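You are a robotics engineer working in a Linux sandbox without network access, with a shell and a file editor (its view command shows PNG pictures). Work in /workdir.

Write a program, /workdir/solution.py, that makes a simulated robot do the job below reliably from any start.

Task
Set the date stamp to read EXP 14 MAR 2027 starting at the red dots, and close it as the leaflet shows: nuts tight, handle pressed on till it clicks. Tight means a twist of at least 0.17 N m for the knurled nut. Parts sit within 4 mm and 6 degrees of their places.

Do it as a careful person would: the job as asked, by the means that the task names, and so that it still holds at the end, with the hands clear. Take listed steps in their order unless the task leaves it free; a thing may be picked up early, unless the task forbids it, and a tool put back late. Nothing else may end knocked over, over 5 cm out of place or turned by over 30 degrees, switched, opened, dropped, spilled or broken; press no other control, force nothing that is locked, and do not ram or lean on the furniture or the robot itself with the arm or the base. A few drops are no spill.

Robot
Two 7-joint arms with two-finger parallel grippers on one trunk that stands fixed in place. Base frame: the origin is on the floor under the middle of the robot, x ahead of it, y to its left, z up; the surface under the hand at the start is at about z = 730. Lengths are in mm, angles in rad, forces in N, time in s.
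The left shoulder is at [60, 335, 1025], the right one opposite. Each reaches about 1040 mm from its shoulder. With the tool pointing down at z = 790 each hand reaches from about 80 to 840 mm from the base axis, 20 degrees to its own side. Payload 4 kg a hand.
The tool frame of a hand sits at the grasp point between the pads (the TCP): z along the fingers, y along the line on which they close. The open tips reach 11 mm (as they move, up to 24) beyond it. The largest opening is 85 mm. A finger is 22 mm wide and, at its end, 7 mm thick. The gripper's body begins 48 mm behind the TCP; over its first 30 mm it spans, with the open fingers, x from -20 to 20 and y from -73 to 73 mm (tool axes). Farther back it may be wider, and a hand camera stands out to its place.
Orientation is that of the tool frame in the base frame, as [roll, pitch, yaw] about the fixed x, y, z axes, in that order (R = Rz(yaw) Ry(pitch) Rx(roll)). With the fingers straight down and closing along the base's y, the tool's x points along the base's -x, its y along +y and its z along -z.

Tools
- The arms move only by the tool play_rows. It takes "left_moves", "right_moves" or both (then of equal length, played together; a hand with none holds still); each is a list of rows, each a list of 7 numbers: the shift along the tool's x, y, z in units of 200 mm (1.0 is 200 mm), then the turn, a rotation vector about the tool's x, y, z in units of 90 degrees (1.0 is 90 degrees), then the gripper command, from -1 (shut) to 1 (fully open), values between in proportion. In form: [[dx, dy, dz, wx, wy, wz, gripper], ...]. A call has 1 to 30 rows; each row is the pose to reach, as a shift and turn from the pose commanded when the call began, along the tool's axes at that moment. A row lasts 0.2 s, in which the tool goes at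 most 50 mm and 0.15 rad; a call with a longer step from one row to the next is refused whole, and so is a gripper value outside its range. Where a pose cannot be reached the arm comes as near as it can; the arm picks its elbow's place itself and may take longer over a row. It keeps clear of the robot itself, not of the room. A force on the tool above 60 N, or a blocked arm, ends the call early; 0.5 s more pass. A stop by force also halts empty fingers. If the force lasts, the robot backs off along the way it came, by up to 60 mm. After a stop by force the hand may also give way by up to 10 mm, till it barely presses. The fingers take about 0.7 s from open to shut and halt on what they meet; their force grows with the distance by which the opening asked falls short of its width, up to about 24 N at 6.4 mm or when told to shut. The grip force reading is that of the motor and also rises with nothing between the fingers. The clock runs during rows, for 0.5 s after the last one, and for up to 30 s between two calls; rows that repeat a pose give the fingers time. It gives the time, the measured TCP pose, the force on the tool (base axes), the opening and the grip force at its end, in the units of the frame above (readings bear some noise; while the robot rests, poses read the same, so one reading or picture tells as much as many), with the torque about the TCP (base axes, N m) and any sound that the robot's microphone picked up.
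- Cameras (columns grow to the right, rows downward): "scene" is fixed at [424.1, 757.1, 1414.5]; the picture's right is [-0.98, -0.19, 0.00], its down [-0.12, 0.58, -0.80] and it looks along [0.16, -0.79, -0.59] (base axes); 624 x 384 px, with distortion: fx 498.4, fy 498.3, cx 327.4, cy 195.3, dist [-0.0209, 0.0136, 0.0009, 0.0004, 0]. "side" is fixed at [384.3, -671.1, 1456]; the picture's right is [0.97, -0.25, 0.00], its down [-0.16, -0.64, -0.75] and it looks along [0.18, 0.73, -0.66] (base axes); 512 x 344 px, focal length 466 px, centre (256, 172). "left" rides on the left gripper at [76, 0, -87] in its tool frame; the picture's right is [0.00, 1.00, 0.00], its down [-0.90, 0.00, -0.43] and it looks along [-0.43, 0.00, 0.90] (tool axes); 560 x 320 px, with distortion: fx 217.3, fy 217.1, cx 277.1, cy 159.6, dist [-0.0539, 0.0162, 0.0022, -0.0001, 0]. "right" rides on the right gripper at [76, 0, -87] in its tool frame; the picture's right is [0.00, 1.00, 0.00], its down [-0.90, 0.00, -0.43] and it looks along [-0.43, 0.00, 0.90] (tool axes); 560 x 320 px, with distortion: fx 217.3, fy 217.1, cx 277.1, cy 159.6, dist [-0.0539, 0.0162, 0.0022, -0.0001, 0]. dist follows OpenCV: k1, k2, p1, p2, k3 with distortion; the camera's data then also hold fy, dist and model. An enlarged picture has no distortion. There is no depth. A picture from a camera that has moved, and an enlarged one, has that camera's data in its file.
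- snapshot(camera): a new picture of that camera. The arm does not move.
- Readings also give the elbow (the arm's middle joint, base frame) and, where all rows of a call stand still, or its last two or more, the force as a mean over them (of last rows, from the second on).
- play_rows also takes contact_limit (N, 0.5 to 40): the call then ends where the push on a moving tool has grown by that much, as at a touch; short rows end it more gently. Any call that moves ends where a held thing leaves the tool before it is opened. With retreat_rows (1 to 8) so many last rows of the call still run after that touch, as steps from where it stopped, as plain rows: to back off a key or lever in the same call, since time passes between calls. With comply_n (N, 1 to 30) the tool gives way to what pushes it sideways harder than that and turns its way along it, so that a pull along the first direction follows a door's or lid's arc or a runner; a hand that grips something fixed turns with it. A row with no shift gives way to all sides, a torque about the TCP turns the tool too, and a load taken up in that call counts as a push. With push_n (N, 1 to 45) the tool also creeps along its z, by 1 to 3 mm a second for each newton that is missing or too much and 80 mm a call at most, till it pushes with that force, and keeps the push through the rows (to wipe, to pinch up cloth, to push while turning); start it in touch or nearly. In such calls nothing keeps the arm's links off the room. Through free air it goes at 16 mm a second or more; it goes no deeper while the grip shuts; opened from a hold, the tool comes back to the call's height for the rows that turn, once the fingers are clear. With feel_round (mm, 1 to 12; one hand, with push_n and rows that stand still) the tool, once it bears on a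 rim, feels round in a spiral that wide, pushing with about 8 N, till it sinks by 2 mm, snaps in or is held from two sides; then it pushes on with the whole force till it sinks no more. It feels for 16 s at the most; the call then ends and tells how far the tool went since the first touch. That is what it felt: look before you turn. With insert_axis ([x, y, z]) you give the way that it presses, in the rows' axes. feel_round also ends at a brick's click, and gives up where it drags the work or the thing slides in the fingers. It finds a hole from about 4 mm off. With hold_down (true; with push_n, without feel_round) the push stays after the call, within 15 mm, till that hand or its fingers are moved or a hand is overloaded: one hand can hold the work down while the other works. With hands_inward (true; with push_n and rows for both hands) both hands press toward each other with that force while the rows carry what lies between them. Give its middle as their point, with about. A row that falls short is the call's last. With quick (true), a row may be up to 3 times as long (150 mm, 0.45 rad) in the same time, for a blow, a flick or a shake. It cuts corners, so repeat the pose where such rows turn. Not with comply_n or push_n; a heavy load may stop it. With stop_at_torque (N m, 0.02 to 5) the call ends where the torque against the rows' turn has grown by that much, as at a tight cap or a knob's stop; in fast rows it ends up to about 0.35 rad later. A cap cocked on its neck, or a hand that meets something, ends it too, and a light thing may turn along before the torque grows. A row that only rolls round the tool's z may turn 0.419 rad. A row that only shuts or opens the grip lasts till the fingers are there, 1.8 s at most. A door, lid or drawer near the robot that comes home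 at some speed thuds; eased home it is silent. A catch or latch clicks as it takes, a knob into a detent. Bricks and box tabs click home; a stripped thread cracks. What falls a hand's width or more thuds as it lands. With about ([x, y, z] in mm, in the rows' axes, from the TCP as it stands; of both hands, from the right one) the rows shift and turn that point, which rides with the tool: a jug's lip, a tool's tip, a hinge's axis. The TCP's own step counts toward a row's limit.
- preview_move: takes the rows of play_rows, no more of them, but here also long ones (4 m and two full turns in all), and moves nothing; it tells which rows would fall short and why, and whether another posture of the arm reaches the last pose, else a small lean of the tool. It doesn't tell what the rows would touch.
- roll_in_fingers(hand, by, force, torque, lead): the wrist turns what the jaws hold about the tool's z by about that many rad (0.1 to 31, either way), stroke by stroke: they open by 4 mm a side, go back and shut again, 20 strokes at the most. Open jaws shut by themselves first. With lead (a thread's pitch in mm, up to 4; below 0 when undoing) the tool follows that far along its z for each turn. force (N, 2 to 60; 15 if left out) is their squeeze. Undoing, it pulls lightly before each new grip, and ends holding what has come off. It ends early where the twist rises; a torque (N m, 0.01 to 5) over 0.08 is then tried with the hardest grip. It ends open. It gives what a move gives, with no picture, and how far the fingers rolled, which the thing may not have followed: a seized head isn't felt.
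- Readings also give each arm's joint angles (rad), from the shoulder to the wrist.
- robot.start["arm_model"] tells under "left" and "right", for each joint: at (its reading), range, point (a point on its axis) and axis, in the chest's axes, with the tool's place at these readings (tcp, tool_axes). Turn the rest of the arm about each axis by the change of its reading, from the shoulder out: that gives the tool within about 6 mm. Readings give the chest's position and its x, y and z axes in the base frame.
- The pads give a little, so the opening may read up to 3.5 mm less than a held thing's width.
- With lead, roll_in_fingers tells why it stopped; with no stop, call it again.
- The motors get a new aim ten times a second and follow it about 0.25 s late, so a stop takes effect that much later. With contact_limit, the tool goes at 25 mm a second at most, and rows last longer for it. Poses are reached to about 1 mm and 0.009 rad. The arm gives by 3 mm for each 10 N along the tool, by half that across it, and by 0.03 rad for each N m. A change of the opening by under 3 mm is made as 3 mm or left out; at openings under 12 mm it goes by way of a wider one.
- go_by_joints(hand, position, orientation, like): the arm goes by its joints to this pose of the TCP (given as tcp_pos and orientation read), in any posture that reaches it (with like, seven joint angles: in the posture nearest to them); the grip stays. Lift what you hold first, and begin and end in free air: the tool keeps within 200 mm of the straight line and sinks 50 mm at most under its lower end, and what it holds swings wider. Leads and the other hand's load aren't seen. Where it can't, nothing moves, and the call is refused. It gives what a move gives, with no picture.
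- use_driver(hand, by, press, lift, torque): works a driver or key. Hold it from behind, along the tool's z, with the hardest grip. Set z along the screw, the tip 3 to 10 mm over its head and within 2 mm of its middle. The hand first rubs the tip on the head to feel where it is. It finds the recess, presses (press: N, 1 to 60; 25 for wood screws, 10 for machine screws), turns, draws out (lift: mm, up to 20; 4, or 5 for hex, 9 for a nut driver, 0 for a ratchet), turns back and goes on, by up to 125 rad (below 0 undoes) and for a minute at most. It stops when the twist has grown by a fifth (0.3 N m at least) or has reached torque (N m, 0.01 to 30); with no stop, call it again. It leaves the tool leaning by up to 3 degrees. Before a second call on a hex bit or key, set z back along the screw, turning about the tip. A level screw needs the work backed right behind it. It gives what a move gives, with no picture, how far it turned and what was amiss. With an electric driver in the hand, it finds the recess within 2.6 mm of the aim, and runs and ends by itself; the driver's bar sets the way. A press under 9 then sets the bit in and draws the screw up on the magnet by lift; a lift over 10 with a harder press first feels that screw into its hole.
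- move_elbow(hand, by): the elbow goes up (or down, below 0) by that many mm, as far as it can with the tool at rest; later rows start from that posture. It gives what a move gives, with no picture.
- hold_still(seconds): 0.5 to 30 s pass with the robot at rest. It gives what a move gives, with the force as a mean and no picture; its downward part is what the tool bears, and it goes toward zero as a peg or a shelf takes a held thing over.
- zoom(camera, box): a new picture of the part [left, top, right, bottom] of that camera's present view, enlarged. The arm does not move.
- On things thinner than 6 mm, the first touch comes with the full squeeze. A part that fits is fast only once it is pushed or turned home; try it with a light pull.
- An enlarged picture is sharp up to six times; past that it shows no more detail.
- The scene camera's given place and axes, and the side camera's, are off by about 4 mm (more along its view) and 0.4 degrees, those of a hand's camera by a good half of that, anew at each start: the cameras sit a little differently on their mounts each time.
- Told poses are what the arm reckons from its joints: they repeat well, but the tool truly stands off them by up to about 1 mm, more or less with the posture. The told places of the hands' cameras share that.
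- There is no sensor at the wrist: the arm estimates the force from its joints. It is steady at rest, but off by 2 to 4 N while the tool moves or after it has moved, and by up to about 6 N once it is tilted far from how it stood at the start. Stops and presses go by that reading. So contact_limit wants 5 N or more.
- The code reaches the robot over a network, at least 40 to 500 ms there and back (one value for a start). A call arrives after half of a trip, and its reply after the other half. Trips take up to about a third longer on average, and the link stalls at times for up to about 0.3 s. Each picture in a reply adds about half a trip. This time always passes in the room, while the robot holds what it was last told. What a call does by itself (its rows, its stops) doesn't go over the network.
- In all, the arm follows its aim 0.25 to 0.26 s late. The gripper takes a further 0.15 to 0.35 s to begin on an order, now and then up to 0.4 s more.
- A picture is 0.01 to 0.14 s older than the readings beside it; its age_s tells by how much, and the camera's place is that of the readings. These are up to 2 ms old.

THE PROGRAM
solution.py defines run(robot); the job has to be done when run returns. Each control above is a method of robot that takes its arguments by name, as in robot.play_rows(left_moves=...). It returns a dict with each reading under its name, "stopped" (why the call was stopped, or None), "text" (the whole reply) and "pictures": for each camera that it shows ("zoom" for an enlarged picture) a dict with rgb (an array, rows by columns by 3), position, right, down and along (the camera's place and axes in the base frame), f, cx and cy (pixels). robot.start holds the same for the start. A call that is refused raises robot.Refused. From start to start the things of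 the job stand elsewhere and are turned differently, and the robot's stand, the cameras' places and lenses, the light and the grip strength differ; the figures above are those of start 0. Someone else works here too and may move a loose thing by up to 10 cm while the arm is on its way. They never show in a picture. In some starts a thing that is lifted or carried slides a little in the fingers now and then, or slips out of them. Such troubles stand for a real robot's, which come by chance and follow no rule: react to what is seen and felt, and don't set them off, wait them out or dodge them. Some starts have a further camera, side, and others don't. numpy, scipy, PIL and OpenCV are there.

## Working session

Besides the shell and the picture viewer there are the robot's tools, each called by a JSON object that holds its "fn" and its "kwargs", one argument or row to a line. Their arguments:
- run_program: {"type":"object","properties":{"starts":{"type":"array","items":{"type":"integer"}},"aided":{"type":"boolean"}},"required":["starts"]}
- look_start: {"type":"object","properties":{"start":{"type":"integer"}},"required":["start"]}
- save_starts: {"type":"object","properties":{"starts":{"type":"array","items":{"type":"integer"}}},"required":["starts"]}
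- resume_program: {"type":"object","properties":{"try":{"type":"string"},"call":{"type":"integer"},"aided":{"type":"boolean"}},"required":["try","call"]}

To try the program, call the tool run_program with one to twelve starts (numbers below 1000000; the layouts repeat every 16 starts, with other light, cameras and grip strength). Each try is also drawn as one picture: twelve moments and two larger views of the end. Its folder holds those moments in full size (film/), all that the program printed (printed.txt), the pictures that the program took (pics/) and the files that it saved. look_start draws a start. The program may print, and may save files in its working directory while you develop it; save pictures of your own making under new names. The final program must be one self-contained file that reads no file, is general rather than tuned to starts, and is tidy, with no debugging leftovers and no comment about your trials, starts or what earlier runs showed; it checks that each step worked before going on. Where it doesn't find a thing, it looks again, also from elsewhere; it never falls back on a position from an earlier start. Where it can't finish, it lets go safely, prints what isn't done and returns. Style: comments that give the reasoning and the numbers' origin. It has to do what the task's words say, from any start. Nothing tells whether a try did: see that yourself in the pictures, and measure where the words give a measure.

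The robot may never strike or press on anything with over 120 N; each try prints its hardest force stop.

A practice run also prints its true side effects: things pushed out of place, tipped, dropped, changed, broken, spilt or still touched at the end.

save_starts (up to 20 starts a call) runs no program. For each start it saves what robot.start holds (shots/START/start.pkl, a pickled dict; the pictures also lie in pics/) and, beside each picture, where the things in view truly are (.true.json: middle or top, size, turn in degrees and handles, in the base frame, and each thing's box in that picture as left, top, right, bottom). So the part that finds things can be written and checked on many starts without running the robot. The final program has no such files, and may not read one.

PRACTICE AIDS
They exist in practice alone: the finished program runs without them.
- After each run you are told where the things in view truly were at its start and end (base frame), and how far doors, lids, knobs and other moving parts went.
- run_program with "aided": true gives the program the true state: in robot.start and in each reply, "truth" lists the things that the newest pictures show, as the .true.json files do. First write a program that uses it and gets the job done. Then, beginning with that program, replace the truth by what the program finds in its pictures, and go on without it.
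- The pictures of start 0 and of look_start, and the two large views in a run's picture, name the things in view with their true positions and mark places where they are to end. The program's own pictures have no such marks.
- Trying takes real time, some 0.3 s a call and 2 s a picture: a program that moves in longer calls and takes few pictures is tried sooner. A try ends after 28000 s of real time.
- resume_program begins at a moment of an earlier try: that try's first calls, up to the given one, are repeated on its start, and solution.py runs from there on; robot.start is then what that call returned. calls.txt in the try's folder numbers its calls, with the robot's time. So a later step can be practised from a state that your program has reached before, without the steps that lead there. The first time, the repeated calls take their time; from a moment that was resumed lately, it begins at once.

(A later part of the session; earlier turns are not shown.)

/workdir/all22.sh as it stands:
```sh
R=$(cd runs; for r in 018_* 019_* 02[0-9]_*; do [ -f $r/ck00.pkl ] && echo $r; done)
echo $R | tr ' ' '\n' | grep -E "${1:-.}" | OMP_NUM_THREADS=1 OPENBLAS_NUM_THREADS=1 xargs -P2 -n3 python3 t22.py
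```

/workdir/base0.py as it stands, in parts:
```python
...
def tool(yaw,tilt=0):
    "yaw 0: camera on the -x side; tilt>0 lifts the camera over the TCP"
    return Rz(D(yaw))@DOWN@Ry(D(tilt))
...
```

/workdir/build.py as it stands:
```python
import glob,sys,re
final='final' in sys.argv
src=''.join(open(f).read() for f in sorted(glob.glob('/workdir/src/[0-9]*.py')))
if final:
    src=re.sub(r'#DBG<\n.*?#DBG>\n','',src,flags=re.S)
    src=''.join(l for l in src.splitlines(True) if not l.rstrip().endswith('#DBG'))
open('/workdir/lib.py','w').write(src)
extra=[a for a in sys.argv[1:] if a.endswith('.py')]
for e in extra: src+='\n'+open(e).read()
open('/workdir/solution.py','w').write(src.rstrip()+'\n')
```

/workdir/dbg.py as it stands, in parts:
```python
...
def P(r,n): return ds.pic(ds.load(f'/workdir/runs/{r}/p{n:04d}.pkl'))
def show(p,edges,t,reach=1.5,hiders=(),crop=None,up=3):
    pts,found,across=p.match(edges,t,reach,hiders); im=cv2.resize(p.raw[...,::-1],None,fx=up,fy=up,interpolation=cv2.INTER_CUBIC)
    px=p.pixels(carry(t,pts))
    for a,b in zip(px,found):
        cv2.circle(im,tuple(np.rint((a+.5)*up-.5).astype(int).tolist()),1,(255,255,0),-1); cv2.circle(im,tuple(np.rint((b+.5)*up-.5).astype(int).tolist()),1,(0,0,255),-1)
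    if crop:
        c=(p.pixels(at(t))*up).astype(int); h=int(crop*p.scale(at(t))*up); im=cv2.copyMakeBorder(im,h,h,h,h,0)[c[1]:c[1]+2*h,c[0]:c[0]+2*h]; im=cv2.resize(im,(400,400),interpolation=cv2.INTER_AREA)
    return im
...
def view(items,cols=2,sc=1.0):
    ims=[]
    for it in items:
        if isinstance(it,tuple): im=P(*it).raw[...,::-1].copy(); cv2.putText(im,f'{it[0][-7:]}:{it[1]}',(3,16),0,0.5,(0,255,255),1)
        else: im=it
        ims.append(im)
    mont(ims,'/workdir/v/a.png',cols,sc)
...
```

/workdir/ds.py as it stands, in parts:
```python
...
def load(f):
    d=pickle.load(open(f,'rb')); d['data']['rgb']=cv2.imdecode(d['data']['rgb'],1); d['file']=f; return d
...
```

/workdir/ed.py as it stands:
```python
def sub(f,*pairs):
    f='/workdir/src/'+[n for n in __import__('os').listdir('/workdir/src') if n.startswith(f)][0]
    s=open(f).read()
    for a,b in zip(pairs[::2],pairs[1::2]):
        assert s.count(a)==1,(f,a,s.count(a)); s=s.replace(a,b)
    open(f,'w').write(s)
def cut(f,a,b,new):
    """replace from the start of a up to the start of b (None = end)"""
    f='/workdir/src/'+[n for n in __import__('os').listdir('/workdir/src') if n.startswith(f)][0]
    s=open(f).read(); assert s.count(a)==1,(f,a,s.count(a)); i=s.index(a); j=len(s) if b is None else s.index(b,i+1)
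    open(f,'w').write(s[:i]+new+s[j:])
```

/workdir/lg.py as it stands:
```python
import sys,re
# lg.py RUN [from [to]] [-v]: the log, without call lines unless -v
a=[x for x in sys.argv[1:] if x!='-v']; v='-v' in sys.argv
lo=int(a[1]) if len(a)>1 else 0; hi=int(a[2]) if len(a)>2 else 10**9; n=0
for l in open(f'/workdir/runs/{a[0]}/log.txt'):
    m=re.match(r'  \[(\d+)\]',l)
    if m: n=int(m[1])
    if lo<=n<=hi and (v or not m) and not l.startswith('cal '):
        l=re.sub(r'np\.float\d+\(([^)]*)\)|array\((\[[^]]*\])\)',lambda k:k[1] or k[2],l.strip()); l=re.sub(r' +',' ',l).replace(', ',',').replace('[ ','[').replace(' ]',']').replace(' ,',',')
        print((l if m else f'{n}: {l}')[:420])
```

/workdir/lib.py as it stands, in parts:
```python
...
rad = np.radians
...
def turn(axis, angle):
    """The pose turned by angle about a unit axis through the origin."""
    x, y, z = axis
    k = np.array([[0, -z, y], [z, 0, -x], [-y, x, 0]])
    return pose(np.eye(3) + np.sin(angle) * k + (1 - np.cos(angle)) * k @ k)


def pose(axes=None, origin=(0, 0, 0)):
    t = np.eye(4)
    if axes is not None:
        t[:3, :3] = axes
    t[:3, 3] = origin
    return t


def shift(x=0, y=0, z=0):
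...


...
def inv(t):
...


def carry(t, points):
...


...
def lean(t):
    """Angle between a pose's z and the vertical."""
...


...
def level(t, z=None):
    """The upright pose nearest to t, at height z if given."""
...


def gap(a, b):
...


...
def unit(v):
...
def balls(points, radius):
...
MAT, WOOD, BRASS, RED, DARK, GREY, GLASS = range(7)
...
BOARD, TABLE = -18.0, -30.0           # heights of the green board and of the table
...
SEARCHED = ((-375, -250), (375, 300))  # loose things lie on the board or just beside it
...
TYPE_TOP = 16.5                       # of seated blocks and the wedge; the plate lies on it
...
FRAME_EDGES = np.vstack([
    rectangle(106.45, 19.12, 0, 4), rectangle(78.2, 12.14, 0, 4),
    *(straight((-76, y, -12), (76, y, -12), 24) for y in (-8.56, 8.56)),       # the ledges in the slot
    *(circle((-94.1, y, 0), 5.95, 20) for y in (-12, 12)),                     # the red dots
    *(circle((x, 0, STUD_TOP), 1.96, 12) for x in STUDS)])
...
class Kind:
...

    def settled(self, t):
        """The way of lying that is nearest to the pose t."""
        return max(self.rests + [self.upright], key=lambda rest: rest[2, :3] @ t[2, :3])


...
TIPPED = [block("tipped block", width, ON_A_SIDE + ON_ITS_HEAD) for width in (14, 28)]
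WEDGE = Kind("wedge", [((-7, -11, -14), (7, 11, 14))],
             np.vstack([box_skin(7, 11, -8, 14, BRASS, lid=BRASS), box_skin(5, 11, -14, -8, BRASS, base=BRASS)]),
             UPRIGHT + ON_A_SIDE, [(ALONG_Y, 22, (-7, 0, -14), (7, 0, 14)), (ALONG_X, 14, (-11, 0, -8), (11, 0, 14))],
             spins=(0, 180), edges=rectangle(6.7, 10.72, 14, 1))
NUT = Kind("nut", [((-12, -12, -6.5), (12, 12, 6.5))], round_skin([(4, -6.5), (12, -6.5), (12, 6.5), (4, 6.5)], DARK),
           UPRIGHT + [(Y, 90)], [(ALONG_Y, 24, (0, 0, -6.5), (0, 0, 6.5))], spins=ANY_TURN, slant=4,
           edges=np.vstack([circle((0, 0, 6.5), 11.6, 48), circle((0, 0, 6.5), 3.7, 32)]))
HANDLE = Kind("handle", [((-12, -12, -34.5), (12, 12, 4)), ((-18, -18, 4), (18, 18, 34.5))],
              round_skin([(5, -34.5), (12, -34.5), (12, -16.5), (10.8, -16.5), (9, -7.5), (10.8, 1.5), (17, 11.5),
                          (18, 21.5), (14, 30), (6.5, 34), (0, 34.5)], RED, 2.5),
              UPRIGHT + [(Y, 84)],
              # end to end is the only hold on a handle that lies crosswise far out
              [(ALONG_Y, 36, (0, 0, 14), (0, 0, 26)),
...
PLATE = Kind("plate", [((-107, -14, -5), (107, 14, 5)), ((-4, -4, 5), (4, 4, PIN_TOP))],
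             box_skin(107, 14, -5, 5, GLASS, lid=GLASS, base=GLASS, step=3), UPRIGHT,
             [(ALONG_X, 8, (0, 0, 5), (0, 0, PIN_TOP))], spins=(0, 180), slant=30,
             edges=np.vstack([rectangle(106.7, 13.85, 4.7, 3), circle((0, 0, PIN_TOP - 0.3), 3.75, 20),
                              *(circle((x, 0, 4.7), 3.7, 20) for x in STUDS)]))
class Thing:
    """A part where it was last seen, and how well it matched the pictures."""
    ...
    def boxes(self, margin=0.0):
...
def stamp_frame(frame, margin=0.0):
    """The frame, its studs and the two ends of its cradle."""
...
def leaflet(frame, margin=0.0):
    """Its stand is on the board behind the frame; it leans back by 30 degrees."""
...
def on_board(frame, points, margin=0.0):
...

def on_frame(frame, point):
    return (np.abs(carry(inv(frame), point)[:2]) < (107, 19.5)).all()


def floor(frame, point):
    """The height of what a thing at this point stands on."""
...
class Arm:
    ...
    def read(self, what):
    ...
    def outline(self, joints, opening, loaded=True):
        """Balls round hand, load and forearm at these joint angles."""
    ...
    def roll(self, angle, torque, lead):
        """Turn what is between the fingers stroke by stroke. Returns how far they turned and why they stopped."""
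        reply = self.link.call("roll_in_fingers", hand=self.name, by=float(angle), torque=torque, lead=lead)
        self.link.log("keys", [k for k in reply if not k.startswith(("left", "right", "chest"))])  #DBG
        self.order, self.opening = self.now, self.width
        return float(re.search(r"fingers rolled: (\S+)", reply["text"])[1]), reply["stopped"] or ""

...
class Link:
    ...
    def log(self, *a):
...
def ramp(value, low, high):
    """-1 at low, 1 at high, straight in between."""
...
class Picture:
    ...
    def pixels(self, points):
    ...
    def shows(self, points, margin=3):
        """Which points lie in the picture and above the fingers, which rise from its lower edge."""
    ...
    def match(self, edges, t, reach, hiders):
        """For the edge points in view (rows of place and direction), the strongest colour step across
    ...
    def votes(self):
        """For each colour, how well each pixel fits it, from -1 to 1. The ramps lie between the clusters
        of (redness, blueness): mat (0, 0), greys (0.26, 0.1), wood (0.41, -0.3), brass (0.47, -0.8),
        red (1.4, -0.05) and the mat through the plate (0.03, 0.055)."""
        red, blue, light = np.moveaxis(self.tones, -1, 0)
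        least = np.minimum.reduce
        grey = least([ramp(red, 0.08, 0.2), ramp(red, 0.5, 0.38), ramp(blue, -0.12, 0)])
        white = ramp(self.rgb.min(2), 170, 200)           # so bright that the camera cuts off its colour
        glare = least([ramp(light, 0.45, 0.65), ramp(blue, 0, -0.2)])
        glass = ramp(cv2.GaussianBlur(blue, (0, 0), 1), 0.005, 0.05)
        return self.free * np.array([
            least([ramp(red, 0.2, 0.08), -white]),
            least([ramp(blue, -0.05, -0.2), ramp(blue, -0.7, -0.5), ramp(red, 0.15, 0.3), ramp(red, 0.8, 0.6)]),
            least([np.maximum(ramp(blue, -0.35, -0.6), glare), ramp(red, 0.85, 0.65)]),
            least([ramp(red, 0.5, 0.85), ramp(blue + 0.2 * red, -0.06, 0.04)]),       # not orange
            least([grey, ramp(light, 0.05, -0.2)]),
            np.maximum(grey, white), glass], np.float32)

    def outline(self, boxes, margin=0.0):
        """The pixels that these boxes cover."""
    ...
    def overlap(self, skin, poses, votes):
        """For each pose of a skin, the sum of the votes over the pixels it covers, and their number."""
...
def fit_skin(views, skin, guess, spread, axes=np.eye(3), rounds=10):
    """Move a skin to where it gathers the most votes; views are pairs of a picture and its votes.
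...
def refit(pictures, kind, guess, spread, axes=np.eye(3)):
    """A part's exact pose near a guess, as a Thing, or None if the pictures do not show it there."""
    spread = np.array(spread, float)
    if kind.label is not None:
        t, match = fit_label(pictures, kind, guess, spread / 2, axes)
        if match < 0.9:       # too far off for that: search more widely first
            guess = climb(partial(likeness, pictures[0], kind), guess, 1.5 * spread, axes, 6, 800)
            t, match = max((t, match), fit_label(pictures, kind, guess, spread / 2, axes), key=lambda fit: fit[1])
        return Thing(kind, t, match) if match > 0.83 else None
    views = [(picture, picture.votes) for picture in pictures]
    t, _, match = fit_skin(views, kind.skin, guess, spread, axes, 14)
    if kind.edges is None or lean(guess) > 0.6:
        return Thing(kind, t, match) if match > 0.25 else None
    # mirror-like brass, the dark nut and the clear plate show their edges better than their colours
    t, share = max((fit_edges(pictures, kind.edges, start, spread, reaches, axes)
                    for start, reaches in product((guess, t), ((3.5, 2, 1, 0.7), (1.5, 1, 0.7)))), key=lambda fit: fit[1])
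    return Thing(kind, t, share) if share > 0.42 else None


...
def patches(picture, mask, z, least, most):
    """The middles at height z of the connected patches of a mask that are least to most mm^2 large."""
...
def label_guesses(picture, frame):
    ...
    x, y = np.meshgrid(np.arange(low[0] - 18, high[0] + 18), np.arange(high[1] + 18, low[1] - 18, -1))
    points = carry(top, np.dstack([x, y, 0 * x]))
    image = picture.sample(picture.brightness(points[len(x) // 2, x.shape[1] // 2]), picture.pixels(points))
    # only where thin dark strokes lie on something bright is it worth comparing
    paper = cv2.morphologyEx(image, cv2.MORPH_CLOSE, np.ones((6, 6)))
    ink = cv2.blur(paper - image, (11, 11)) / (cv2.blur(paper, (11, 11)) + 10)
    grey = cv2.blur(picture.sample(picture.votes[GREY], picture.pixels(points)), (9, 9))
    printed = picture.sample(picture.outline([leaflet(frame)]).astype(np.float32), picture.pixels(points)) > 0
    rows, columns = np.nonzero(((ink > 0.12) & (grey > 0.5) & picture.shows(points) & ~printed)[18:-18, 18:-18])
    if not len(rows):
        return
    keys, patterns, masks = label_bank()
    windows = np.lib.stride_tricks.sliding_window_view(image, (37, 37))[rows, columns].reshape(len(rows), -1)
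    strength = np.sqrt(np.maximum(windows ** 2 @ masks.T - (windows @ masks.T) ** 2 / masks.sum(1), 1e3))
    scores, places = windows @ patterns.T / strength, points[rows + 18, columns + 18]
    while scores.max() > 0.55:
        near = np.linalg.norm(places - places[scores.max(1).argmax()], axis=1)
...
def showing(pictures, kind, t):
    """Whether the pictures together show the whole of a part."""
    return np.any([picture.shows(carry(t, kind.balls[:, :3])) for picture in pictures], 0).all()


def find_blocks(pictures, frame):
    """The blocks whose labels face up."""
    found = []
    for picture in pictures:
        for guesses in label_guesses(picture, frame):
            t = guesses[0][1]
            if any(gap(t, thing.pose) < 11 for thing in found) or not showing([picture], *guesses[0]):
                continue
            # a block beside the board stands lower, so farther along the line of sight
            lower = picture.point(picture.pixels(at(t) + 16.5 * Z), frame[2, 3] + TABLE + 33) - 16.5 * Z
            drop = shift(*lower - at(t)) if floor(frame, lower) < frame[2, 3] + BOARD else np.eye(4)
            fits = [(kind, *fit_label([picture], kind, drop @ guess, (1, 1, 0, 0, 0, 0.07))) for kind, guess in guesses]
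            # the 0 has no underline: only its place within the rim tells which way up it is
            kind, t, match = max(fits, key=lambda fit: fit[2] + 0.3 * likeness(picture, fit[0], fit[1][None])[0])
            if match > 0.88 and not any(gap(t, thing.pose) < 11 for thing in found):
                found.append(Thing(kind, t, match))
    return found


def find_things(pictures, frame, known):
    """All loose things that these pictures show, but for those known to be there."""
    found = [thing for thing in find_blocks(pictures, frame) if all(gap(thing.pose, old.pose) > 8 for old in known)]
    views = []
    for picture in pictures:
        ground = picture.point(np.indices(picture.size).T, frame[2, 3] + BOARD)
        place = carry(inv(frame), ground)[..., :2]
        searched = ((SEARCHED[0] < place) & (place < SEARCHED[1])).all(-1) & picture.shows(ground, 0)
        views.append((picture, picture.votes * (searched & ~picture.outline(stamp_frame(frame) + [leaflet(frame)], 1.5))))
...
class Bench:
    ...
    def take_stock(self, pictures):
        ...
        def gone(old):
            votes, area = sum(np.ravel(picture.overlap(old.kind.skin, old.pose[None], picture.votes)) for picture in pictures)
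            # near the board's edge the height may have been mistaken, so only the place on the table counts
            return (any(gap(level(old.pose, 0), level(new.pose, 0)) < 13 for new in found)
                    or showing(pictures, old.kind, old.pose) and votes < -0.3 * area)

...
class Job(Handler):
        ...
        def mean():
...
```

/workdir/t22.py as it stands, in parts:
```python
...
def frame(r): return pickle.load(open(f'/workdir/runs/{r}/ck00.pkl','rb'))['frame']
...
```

```bash
cd /workdir && for s in 16 17 22 24; do echo "-- $s"; python3 lg.py 019_start$s | awk '/pick wedge/,/done 9 /' | cut -d: -f2- | cut -c1-110 | tr '\n' ';'; echo; done; python3 - <<'E'
from t22 import *
ims=[]
for r in ('019_start17','019_start22','019_start24'):
    L=open(f'runs/{r}/log.txt').read().split('\n'); i=[k for k,l in enumerate(L) if l.startswith('pick wedge')][0]
    ns=[int(m[1]) for m in (re.match(r'  \[(\d+)\] picture',l) for l in L[i:i+30]) if m]
    p=P(r,ns[3]); d=ds.load(p.file); t=p.tool@d['held'][1]
    ims.append(show(p,WEDGE.edges,t,1.5,crop=22))
    p=P(r,ns[4]); d=ds.load(p.file); F=frame(r)
    ims.append(show(p,FRAME_EDGES,F,2.5,hiders=Thing(WEDGE,p.tool@d['held'][1]).boxes(),up=2)[120:520,360:760])
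view(ims[::2]+ims[1::2],3,0.9)
E
```

```text
-- 16
 pick wedge left [664.3 284.4 756.4] [664.3 284.4 777.4] [-4. 0.] 38.0 [-0. 0. 21.] 1.0; seen ([1.08,-0.57,0.],-0.32,1.0); seen ([0.68,0.37,0.],-0.26,0.87); put [534. -35.3 756.4] [-90. 0.]; held ([-0.08,0.,-0.],[0.,0.,0.],1.0); stock 5[564,59,759]/0:0.99 wedge[533,-34,756]/0:0.96; pick wedge right [533.4 -34.1 756.4] [533.4 -39.6 782.9] [90. 0.] 38.0 [5.5 0. 26.5] 0.57; seen ([0.76,0.05,0.],-0.07,1.0); seen ([0.29,0.54,0.],0.08,1.0); held ([0.47,-0.,-0.],[0.,0.,0.],1.0); local [-0. -0.38 -0.] 0.88; seat [-0.21 0.23 0.7] [0 0 0]; check ([0.19,0.23,0.41],1.0); == done 9 at call 389;
-- 17
 pick wedge left [511.7 126.3 756.8] [509. 131.2 783.3] [-61. 0.] 38.0 [5.5 0. 26.5] 0.57; seen ([0.1,-0.64,0.],-0.8,0.81); seen ([0.22,-0.58,0.],-0.8,0.81); held ([0.3,-0.32,-0.],[0.,0.,0.],0.98); local [-0.14 0.12 0.] 0.85; seat [-0.13 0.68 13.6] [0 0 0]; seat [0.77 0.78 13.8] [0. 0.5 0.]; seat [0.37 0.28 13.8] [0. -0.5 0.]; seat [0.07 0.38 13.6] [1.5 0. 0.]; seat [-0.33 0.28 0.7] [-1.5 0. 0.]; check ([-0.05,1.26,-1.74],0.56); == done 9 at call 319;
-- 22
 pick wedge right [641. -204.8 757.2] [641. -204.8 778.2] [-40. 0.] 33.0 [-0. 0. 21.] 1.0; seen ([-1.06,-0.36,0.],0.61,1.0); seen ([0.44,-0.1,0.],0.26,0.81); put [554.9 -6.5 757.2] [90. 0.]; held ([0.36,0.,0.],[0.,0.,0.],1.0); stock wedge[555,-8,757]/0:0.96; pick wedge left [554.6 -8.2 757.2] [554.4 -2.7 783.7] [-88. 0.] 38.0 [5.5 0. 26.5] 0.57; seen ([2.16,-0.87,0.],-1.92,1.0); seen ([-0.32,-0.52,0.],0.32,1.0); held ([-0.23,0.,-0.],[0.,0.,0.],0.72); local [0.36 -0.27 0.] 0.82; seat [0.68 0.49 13.7] [0 0 0]; seat [-0.32 0.5 13.6] [0. 0.5 0.]; seat [0.38 0.09 12.4] [0. -0.5 0.]; seat [-0.42 0.09 13.5] [1.5 0. 0.]; seat [-0.32 0.61 0.5] [-1.5 0. 0.]; check ([-0.17,0.97,-2.01],0.87); ==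 done 9 at call 315;
-- 24
 pick wedge right [581.7 68.4 755.7] [576.7 70.7 782.2] [-24. 0.] 38.0 [5.5 0. 26.5] 0.57; seen ([0.76,-0.78,0.],0.65,1.0); seen ([0.6,-0.54,0.],-0.06,0.81); held ([-0.49,-0.,-0.],[0.,0.,0.],0.93); local [0.51 0.65 0.] 0.88; seat [-0.14 1.3 13.6] [0 0 0]; seat [-0.64 0.6 13.3] [0. 0.5 0.]; seat [-0.25 0.3 0.4] [0. -0.5 0.]; check ([1.03,0.26,0.34],0.93); == done 9 at call 410;Traceback (most recent call last):
  File "<stdin>", line 9, in <module>
TypeError: 'NoneType' object is not subscriptable
```

View /workdir/v/a.png

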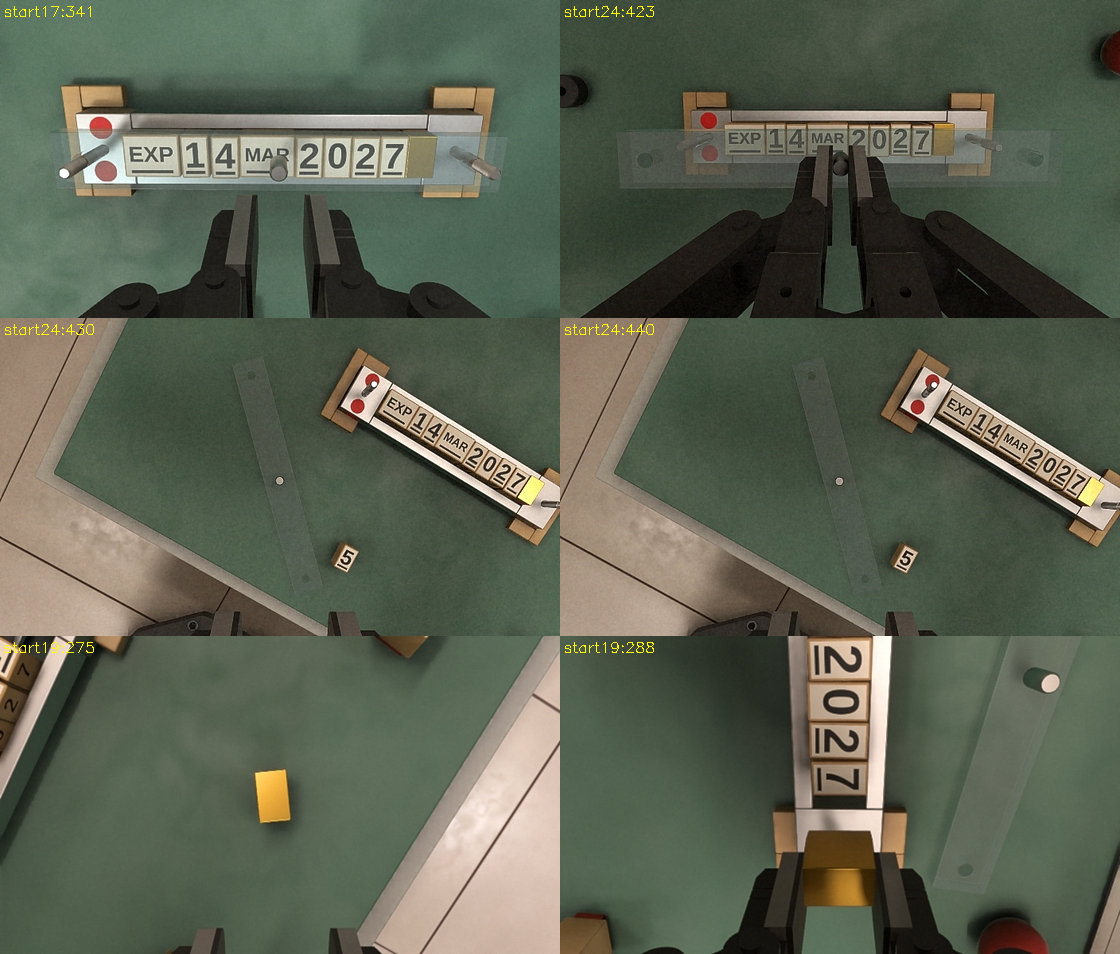

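```bash
cd /workdir && python3 lg.py 019_start16 -v | grep -B6 -A3 "MISSED" | sed -E 's/ T\[[^]]*\]//' | cut -c1-200; python3 lg.py 019_start16 | awk '/MISSED/,/done 3 /' | cut -c1-260; echo; python3 lg.py 019_start25 -v | grep -B6 -A3 "MISSED the 2"| sed -E 's/ T\[[^]]*\]//' | cut -c1-200;  python3 lg.py 019_start25 | awk '/MISSED the 2/,/done 7 /' | grep -v -E "seen|held|local|seat|slid|check"| cut -c1-200
```

```text
151: put [594. -15.3 758.9] [90. 0.]
[152] 285.9 go_by_joints right p[593.9,-15.0,832.2] F[-0.4,-0.1,0.1] w22.0 g35.2
[153] picture right f594.8
153: held ([0.4,0.06,0.],[0.,0.,0.],0.97)
[154] 289.1 play_rows right {'contact_limit': 8.0} p[594.3,-14.9,798.3] F[1.2,0.8,0.2] w22.4 g0.2 stopped in row 11 (right hand): the force on the tool changed by as much as was asked; the commanded p
[155] 290.2 play_rows right p[593.5,-15.0,831.8] F[0.7,-0.7,-1.5] w0.0 g27.9
155: MISSED the 4 left the fingers
[156] 294.5 go_by_joints right p[549.7,-41.9,998.1] F[-0.4,1.0,0.0] w0.0 g27.8
[157] picture right f450.1
[158] 296.8 go_by_joints right p[610.3,28.9,997.5] F[0.1,0.2,-1.1] w0.0 g28.1
155: MISSED the 4 left the fingers
163: stock 5[565,60,759]/0:0.96 2[706,-149,759]/0:0.96 4[594,-16,759]/0:0.96 2[630,81,759]/0:0.97 MAR[508,-7,759]/0:0.96 3[644,-215,759]/0:0.97 MAY[554,-140,759]/0:0.96 nut[459,0,737]/0:0.38
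165: stock 4[593,-16,759]/0:0.99 5[564,59,759]/0:0.99
165: pick 4 left [593.2 -15.9 758.9] [593.3 -21.4 787.9] [91. 0.] 38.0 [5.5 0. 29.] 0.58
169: seen ([1.02,1.01,0.],0.1,0.99)
172: seen ([0.09,0.51,0.],-0.09,0.99)
177: held ([0.43,0.14,-0.],[0.,0.,0.],0.98)
178: local [1.09 0.55 -0.] 0.77
183: seat [0.01 0.04 0.3] [3.5 0. 0.]
184: slid [-1.09 -0.16 0.3]
187: check ([-0.46,0.15,-0.58],0.99)
187: == done 3 at call 187

[290] 531.2 play_rows left {'contact_limit': 8.0} p[706.6,233.3,789.3] F[-0.8,-1.4,-0.5] w38.1 g0.0
[291] picture left f597.1
291: seen ([0.13,-0.69,0.],-0.18,0.96)
[292] 533.1 play_rows left p[706.6,233.3,789.4] F[-1.0,-1.4,-0.1] w22.1 g31.9
[293] picture left f597.1
[294] 534.7 play_rows left p[707.2,233.9,832.8] F[0.1,-0.8,-2.0] w0.0 g26.2 stopped in row 5 (left hand): the held thing left the tool; the commanded pose is now the measured one stopped in row 5 (lef
294: MISSED the 2 left the fingers
[295] 535.6 play_rows left p[706.9,233.2,839.2] F[0.7,-0.7,-1.7] w0.0 g26.0
[296] 539.9 go_by_joints left p[501.0,-157.7,879.1] F[0.9,0.2,-0.8] w0.0 g25.2
[297] picture left f463.2
294: MISSED the 2 left the fingers
297: stock 2[527,-201,760]/0:0.98
297: pick 2 left [526.9 -200.5 759.9] [531. -204.2 788.9] [-42. 0.] 38.0 [5.5 -0. 29.] 0.55
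318: == done 5 at call 318
320: stock 0[538,-6,760]/0:0.99
320: pick 0 left [537.7 -6.5 759.9] [540.1 -11.4 788.9] [117. 0.] 38.0 [5.5 0. 29.] 0.58
341: == done 6 at call 341
371: stock 3[646,-164,760]/0:0.93 5[566,110,760]/0:0.92 2[708,229,760]/0:0.93 7[585,342,760]/0:0.95 handle[780,-139,759]/84:0.78 nut[719,301,750]/0:0.70 nut[728,362,750]/0:0.73 plate[775,76,748]/0:0.7
373: stock 2[708,230,760]/0:0.99 nut[719,300,750]/0:0.78
373: pick 2 left [708. 229.9 759.9] [707.1 235.3 788.9] [-80. 0.] 38.0 [5.5 0. 29.] 0.58
394: == done 7 at call 394
```

```bash
cd /workdir && grep -E "^  \[(154|294)\]" runs/019_start16/log.txt runs/019_start25/log.txt | grep -i stopped | sed -E 's/.*g[0-9.]+ stopped/stopped/' | cut -c1-420; grep -h "heard" runs/019*/log.txt | sed -E 's/.*heard/heard/' | sort | uniq -c; python3 lg.py 019_start25 160 190 | cut -c1-200
```

```text
stopped in row 11 (right hand): the force on the tool changed by as much as was asked; the commanded pose now lies on the row's line, as far along as the tool got stopped in row 11 (right hand): the force on the tool changed by as much as was asked; the commanded pose now lies on the row's line, as far along as the tool got
stopped in row 5 (left hand): the held thing left the tool; the commanded pose is now the measured one stopped in row 5 (left hand): the held thing left the tool; the commanded pose is now the measured one
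      4 heard: snap
161: seen ([-0.22,2.85,0.],0.25,0.99)
164: seen ([0.06,0.46,0.],-0.24,0.98)
169: held ([0.3,0.28,0.],[0.,0.,0.],0.97)
170: local [0.06 0.05 0.] 0.68
175: seat [0.18 0.6 0.6] [3.5 0. 0.]
176: slid [-1.02 0.7 0.7]
179: check ([0.75,0.49,-1.23],0.99)
179: == done 3 at call 179
181: stock MAR[634,218,760]/0:0.99
181: pick MAR left [633.6 217.5 759.9] [633.6 217.5 788.9] [15. 0.] 38.0 [-0. 0. 29.] 1.0
184: seen ([1.01,0.64,0.],-0.0,0.98)
187: seen None
187: MISSED the MAR has moved
```

```bash
cd /workdir
python3 - <<'E'
from ed import *
sub('30','''        self.link.log("keys", [k for k in reply if not k.startswith(("left", "right", "chest"))])  #DBG
''','','''float(re.search(r"fingers rolled: (\\S+)", reply["text"])[1])''','''float(reply["fingers rolled"])''')
sub('20','''    def settled(self, t):''','''    def matt(self, t):
        """The skin that shows its own colour at the pose t: brass mirrors the mat in all faces but the top."""
        return self.skin[(self.skin[:, 6] != BRASS) | (unit(self.skin[:, 3:6]) @ t[2, :3] > 0.5)]

    def settled(self, t):''',
'''def on_frame(frame, point):
    return (np.abs(carry(inv(frame), point)[:2]) < (107, 19.5)).all()''',
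'''def on_frame(frame, point, margin=0.0):
    return (np.abs(carry(inv(frame), point)[:2]) - margin < (107, 19.5)).all()''')
sub('40','''least([np.maximum(ramp(blue, -0.35, -0.6), glare), ramp(red, 0.85, 0.65)]),''',
'''least([np.maximum.reduce([ramp(blue, -0.35, -0.6), glare, np.minimum(white, 0)]), ramp(red, 0.85, 0.65)]),''')
sub('45','fit_skin(views, kind.skin, guess, spread, axes, 14)','fit_skin(views, kind.matt(guess), guess, spread, axes, 14)')
sub('50','(ink > 0.12)','(ink > 0.07)','if match > 0.88 and','if match > 0.86 and',
'''    """Whether the pictures together show the whole of a part."""
    return np.any([picture.shows(carry(t, kind.balls[:, :3])) for picture in pictures], 0).all()''',
'''    """Whether the pictures together show all of a part; of the long plate, nearly all."""
    seen = np.any([picture.shows(carry(t, kind.balls[:, :3])) for picture in pictures], 0)
    return seen.mean() >= (0.85 if kind is PLATE else 1)''')
cut('50','def find_things(',None,'''# the colour by which each kind is spotted and the least and most mm^2 of it that it can show
SIGNS = ((RED, [HANDLE], 500, 3000), (BRASS, [WEDGE], 100, 1200), (DARK, [NUT], 170, 1100),
         (WOOD, TIPPED, 130, 1800), (GLASS, [PLATE], 1500, 9000))


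def opened(votes):
    """Where the votes are for a colour, without specks and thin lines."""
    return cv2.morphologyEx((votes > 0).astype(np.uint8), cv2.MORPH_OPEN, np.ones((3, 3)))


def find_things(pictures, frame, known):
    """All loose things that these pictures show, but for those known to be there."""
    found = [thing for thing in find_blocks(pictures, frame) if all(gap(thing.pose, old.pose) > 8 for old in known)]
    views = [(picture, picture.votes * ~picture.outline(stamp_frame(frame) + [leaflet(frame)], 1.5)) for picture in pictures]
    for picture, votes in views:       # the grey table is bluer than the mat, too
        votes[GLASS] *= on_board(frame, picture.point(np.indices(picture.size).T, frame[2, 3] + BOARD))

    def explain(thing):
        """A thing's pixels have no say about any other."""
        for picture, votes in views:
            votes[:, picture.outline(thing.boxes(), 1.5)] = 0

    for thing in found + known:
        explain(thing)
    for (colour, kinds, least, most), (picture, votes) in product(SIGNS, views):
        for point in patches(picture, opened(votes[colour]), frame[2, 3] + BOARD + kinds[0].half.min(), least, most):
            place = carry(inv(frame), point)[:2]
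            searched = (SEARCHED[0] < place).all() and (place < SEARCHED[1]).all()
            if searched and all(gap(shift(*point), thing.pose) > 12 for thing in found):
                thing = fit_part(views, kinds, [np.r_[point[:2], floor(frame, point)]])
                if thing:
                    found.append(thing)
                    explain(thing)
    return found


def find_on_stamp(pictures, frame, fitted, kind):
    """A part of this kind that has dropped onto the stamp, or None. It may lie at any height there,
    which takes pictures from several sides."""
    colour, kinds, least, most = next(sign for sign in SIGNS if kind in sign[1] or kind.label is not None and sign[1] is TIPPED)
    alike = [box for thing in fitted if colour in thing.kind.skin[:, 6] for box in thing.boxes()]
    alike += stamp_frame(frame)[3:] if colour == WOOD else []       # the cradle
    views = [(picture, picture.votes * ~picture.outline(alike + [leaflet(frame)], 1)) for picture in pictures]
    picture, votes = views[0]
    found = []
    for point in patches(picture, opened(votes[colour]), frame[2, 3] + TYPE_TOP, least, 1.3 * most):
        if on_frame(frame, point, 30):
            spots = [picture.point(picture.pixels(point), frame[2, 3] + z + 12) - 12 * Z for z in range(-18, 36, 5)]
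            found.append(fit_part(views, [other for other in kinds if other.half[0] == kind.half[0]], spots))
    return max((thing for thing in found if thing and thing.match > 0.4), key=lambda thing: thing.match, default=None)


def fit_part(views, kinds, spots):
    """The part of one of these kinds, lying in whichever way on one of the spots, that fits the votes best."""
    views = [view for view in views if view[0].shows(spots[0] + kinds[0].half[0] * np.array([X, -X, Y, -Y])).any()]
    if not views:
        return None
    fits = []
    for kind in kinds:
        size = kind.half.max()
        for rest in kind.rests:
            poses = np.array([shift(*spot) @ turn(Z, rad(angle)) @ rest for spot in spots for angle in range(0, 360, 10)])
            votes = sum(picture.overlap(kind.matt(rest), poses, votes)[0] for picture, votes in views)
            guess, spread = poses[votes.argmax()], (size / 3, min(size / 3, 8), 0, 0, 0, min(0.15, 8 / size))
            fits.append((kind, *fit_skin(views, kind.matt(rest), guess, spread, level(guess @ inv(rest))[:3, :3], 7)))
    # shadows and reflections blur the outline, so a nut or wedge counts as tipped only if that fits clearly better
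    kind, t, _, _ = max(fits, key=lambda fit: fit[2] * (1.2 if fit[0].edges is not None and lean(fit[1]) < 0.1 else 1))
    if not showing([picture for picture, _ in views], kind, t):
        return None
    t, _, match = fit_skin(views, kind.matt(t), t, (1.5, 1.5, 0, 0, 0, 1.5 / kind.half.max()))
    return Thing(kind, t, match) if match > 0.2 else None
''')
sub('70','picture.overlap(old.kind.skin, old.pose[None], picture.votes)','picture.overlap(old.kind.matt(old.pose), old.pose[None], picture.votes)')
E
python3 build.py && sh all22.sh
```

```text
start0 15 7s 3:0.96 MAY:0.97 nut:0.58 nut:0.68 MISS | BAD 0[495, 251, 747]/0:0.98~0[-2, 3, -11]1 nut[458, -12, 737]/0:0.45 nut[902, 362, 737]/0:0.48
start3 15 8s 2:0.97 1:0.98 nut:0.75 handle:0.81 MISS | BAD nut[266, -65, 743]/90:0.38~1[-16, -6, -15]0
start4 15 7s 4:0.97 5:0.97 nut:0.70 handle:0.78 MISS plate | BAD nut[132, -93, 736]/0:1.00 nut[222, 30, 736]/0:0.97 plate[494, 136, 747]/0:0.91
start12 14 8s 2:0.96 EXP:0.97 handle:0.58 nut:0.77 MISS | BAD nut[250, -85, 737]/0:0.23 nut[217, -2, 737]/0:1.00 nut[284, 20, 737]/0:0.97 nut[276, -73, 749]/0:0.24
start2 15 8s 4:0.96 3:0.97 nut:0.57 nut:0.68 MISS | BAD 2[724, 313, 760]/0:0.91~2[4, -24, 15]1 wedge[496, -219, 745]/0:0.96~wedge[0, 0, -11]1 nut[460, -18, 738]/0:0.41 tipped block[722, 339, 742]/90:0.20~2[2, 2, -3]1
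start8 15 10s EXP:0.96 2:0.97 nut:0.72 nut:0.73 MISS | BAD nut[456, -49, 738]/0:0.89 tipped block[702, -367, 739]/90:0.56~4[0, 1, 2]34
start16 15 8s 3:0.95 MAY:0.96 nut:0.62 nut:0.72 MISS | BAD nut[458, -13, 737]/0:0.53 nut[900, 361, 737]/0:0.43
start19 15 8s 2:0.98 1:0.98 nut:0.78 wedge:0.82 MISS | BAD
start21 14 6s 3:0.95 EXP:0.95 nut:0.67 nut:0.78 MISS | BAD 2[496, -310, 747]/0:0.94~2[-2, 0, -11]-0 wedge[496, -265, 745]/0:0.86~wedge[-1, 1, -11]-0 nut[455, -49, 737]/0:0.89
start17 15 8s EXP:0.98 2:0.98 nut:0.68 nut:0.72 MISS | BAD
start22 15 10s 3:0.96 1:0.97 wedge:0.48 nut:0.56 MISS | BAD
start18 15 11s 3:0.92 4:0.93 nut:0.59 nut:0.69 MISS | BAD 2[723, 313, 760]/0:0.87~2[3, -24, 15]-1 nut[459, -14, 738]/0:0.41 tipped block[721, 339, 738]/90:0.22~2[1, 2, -7]-3
start24 15 8s EXP:0.98 MAY:0.98 nut:0.72 nut:0.74 MISS | BAD tipped block[702, -368, 737]/90:0.65~4[0, 0, 0]35
start27 15 7s 2:0.98 EXP:0.98 wedge:0.54 nut:0.61 MISS | BAD nut[169, 184, 737]/0:1.00
start25 15 6s 3:0.96 2:0.97 wedge:0.30 nut:0.71 MISS | BAD
start28 15 7s 2:0.98 4:0.98 handle:0.58 nut:0.83 MISS EXP | BAD EXP[713, -145, 759]/0:0.98 nut[244, -85, 737]/0:0.24 nut[285, 13, 737]/0:1.00
start29 14 7s 1:0.93 MAY:0.93 nut:0.72 nut:0.81 MISS | BAD
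start26 15 12s 3:0.98 MAR:0.98 wedge:0.66 nut:0.73 MISS | BAD nut[459, 161, 742]/90:0.21
```

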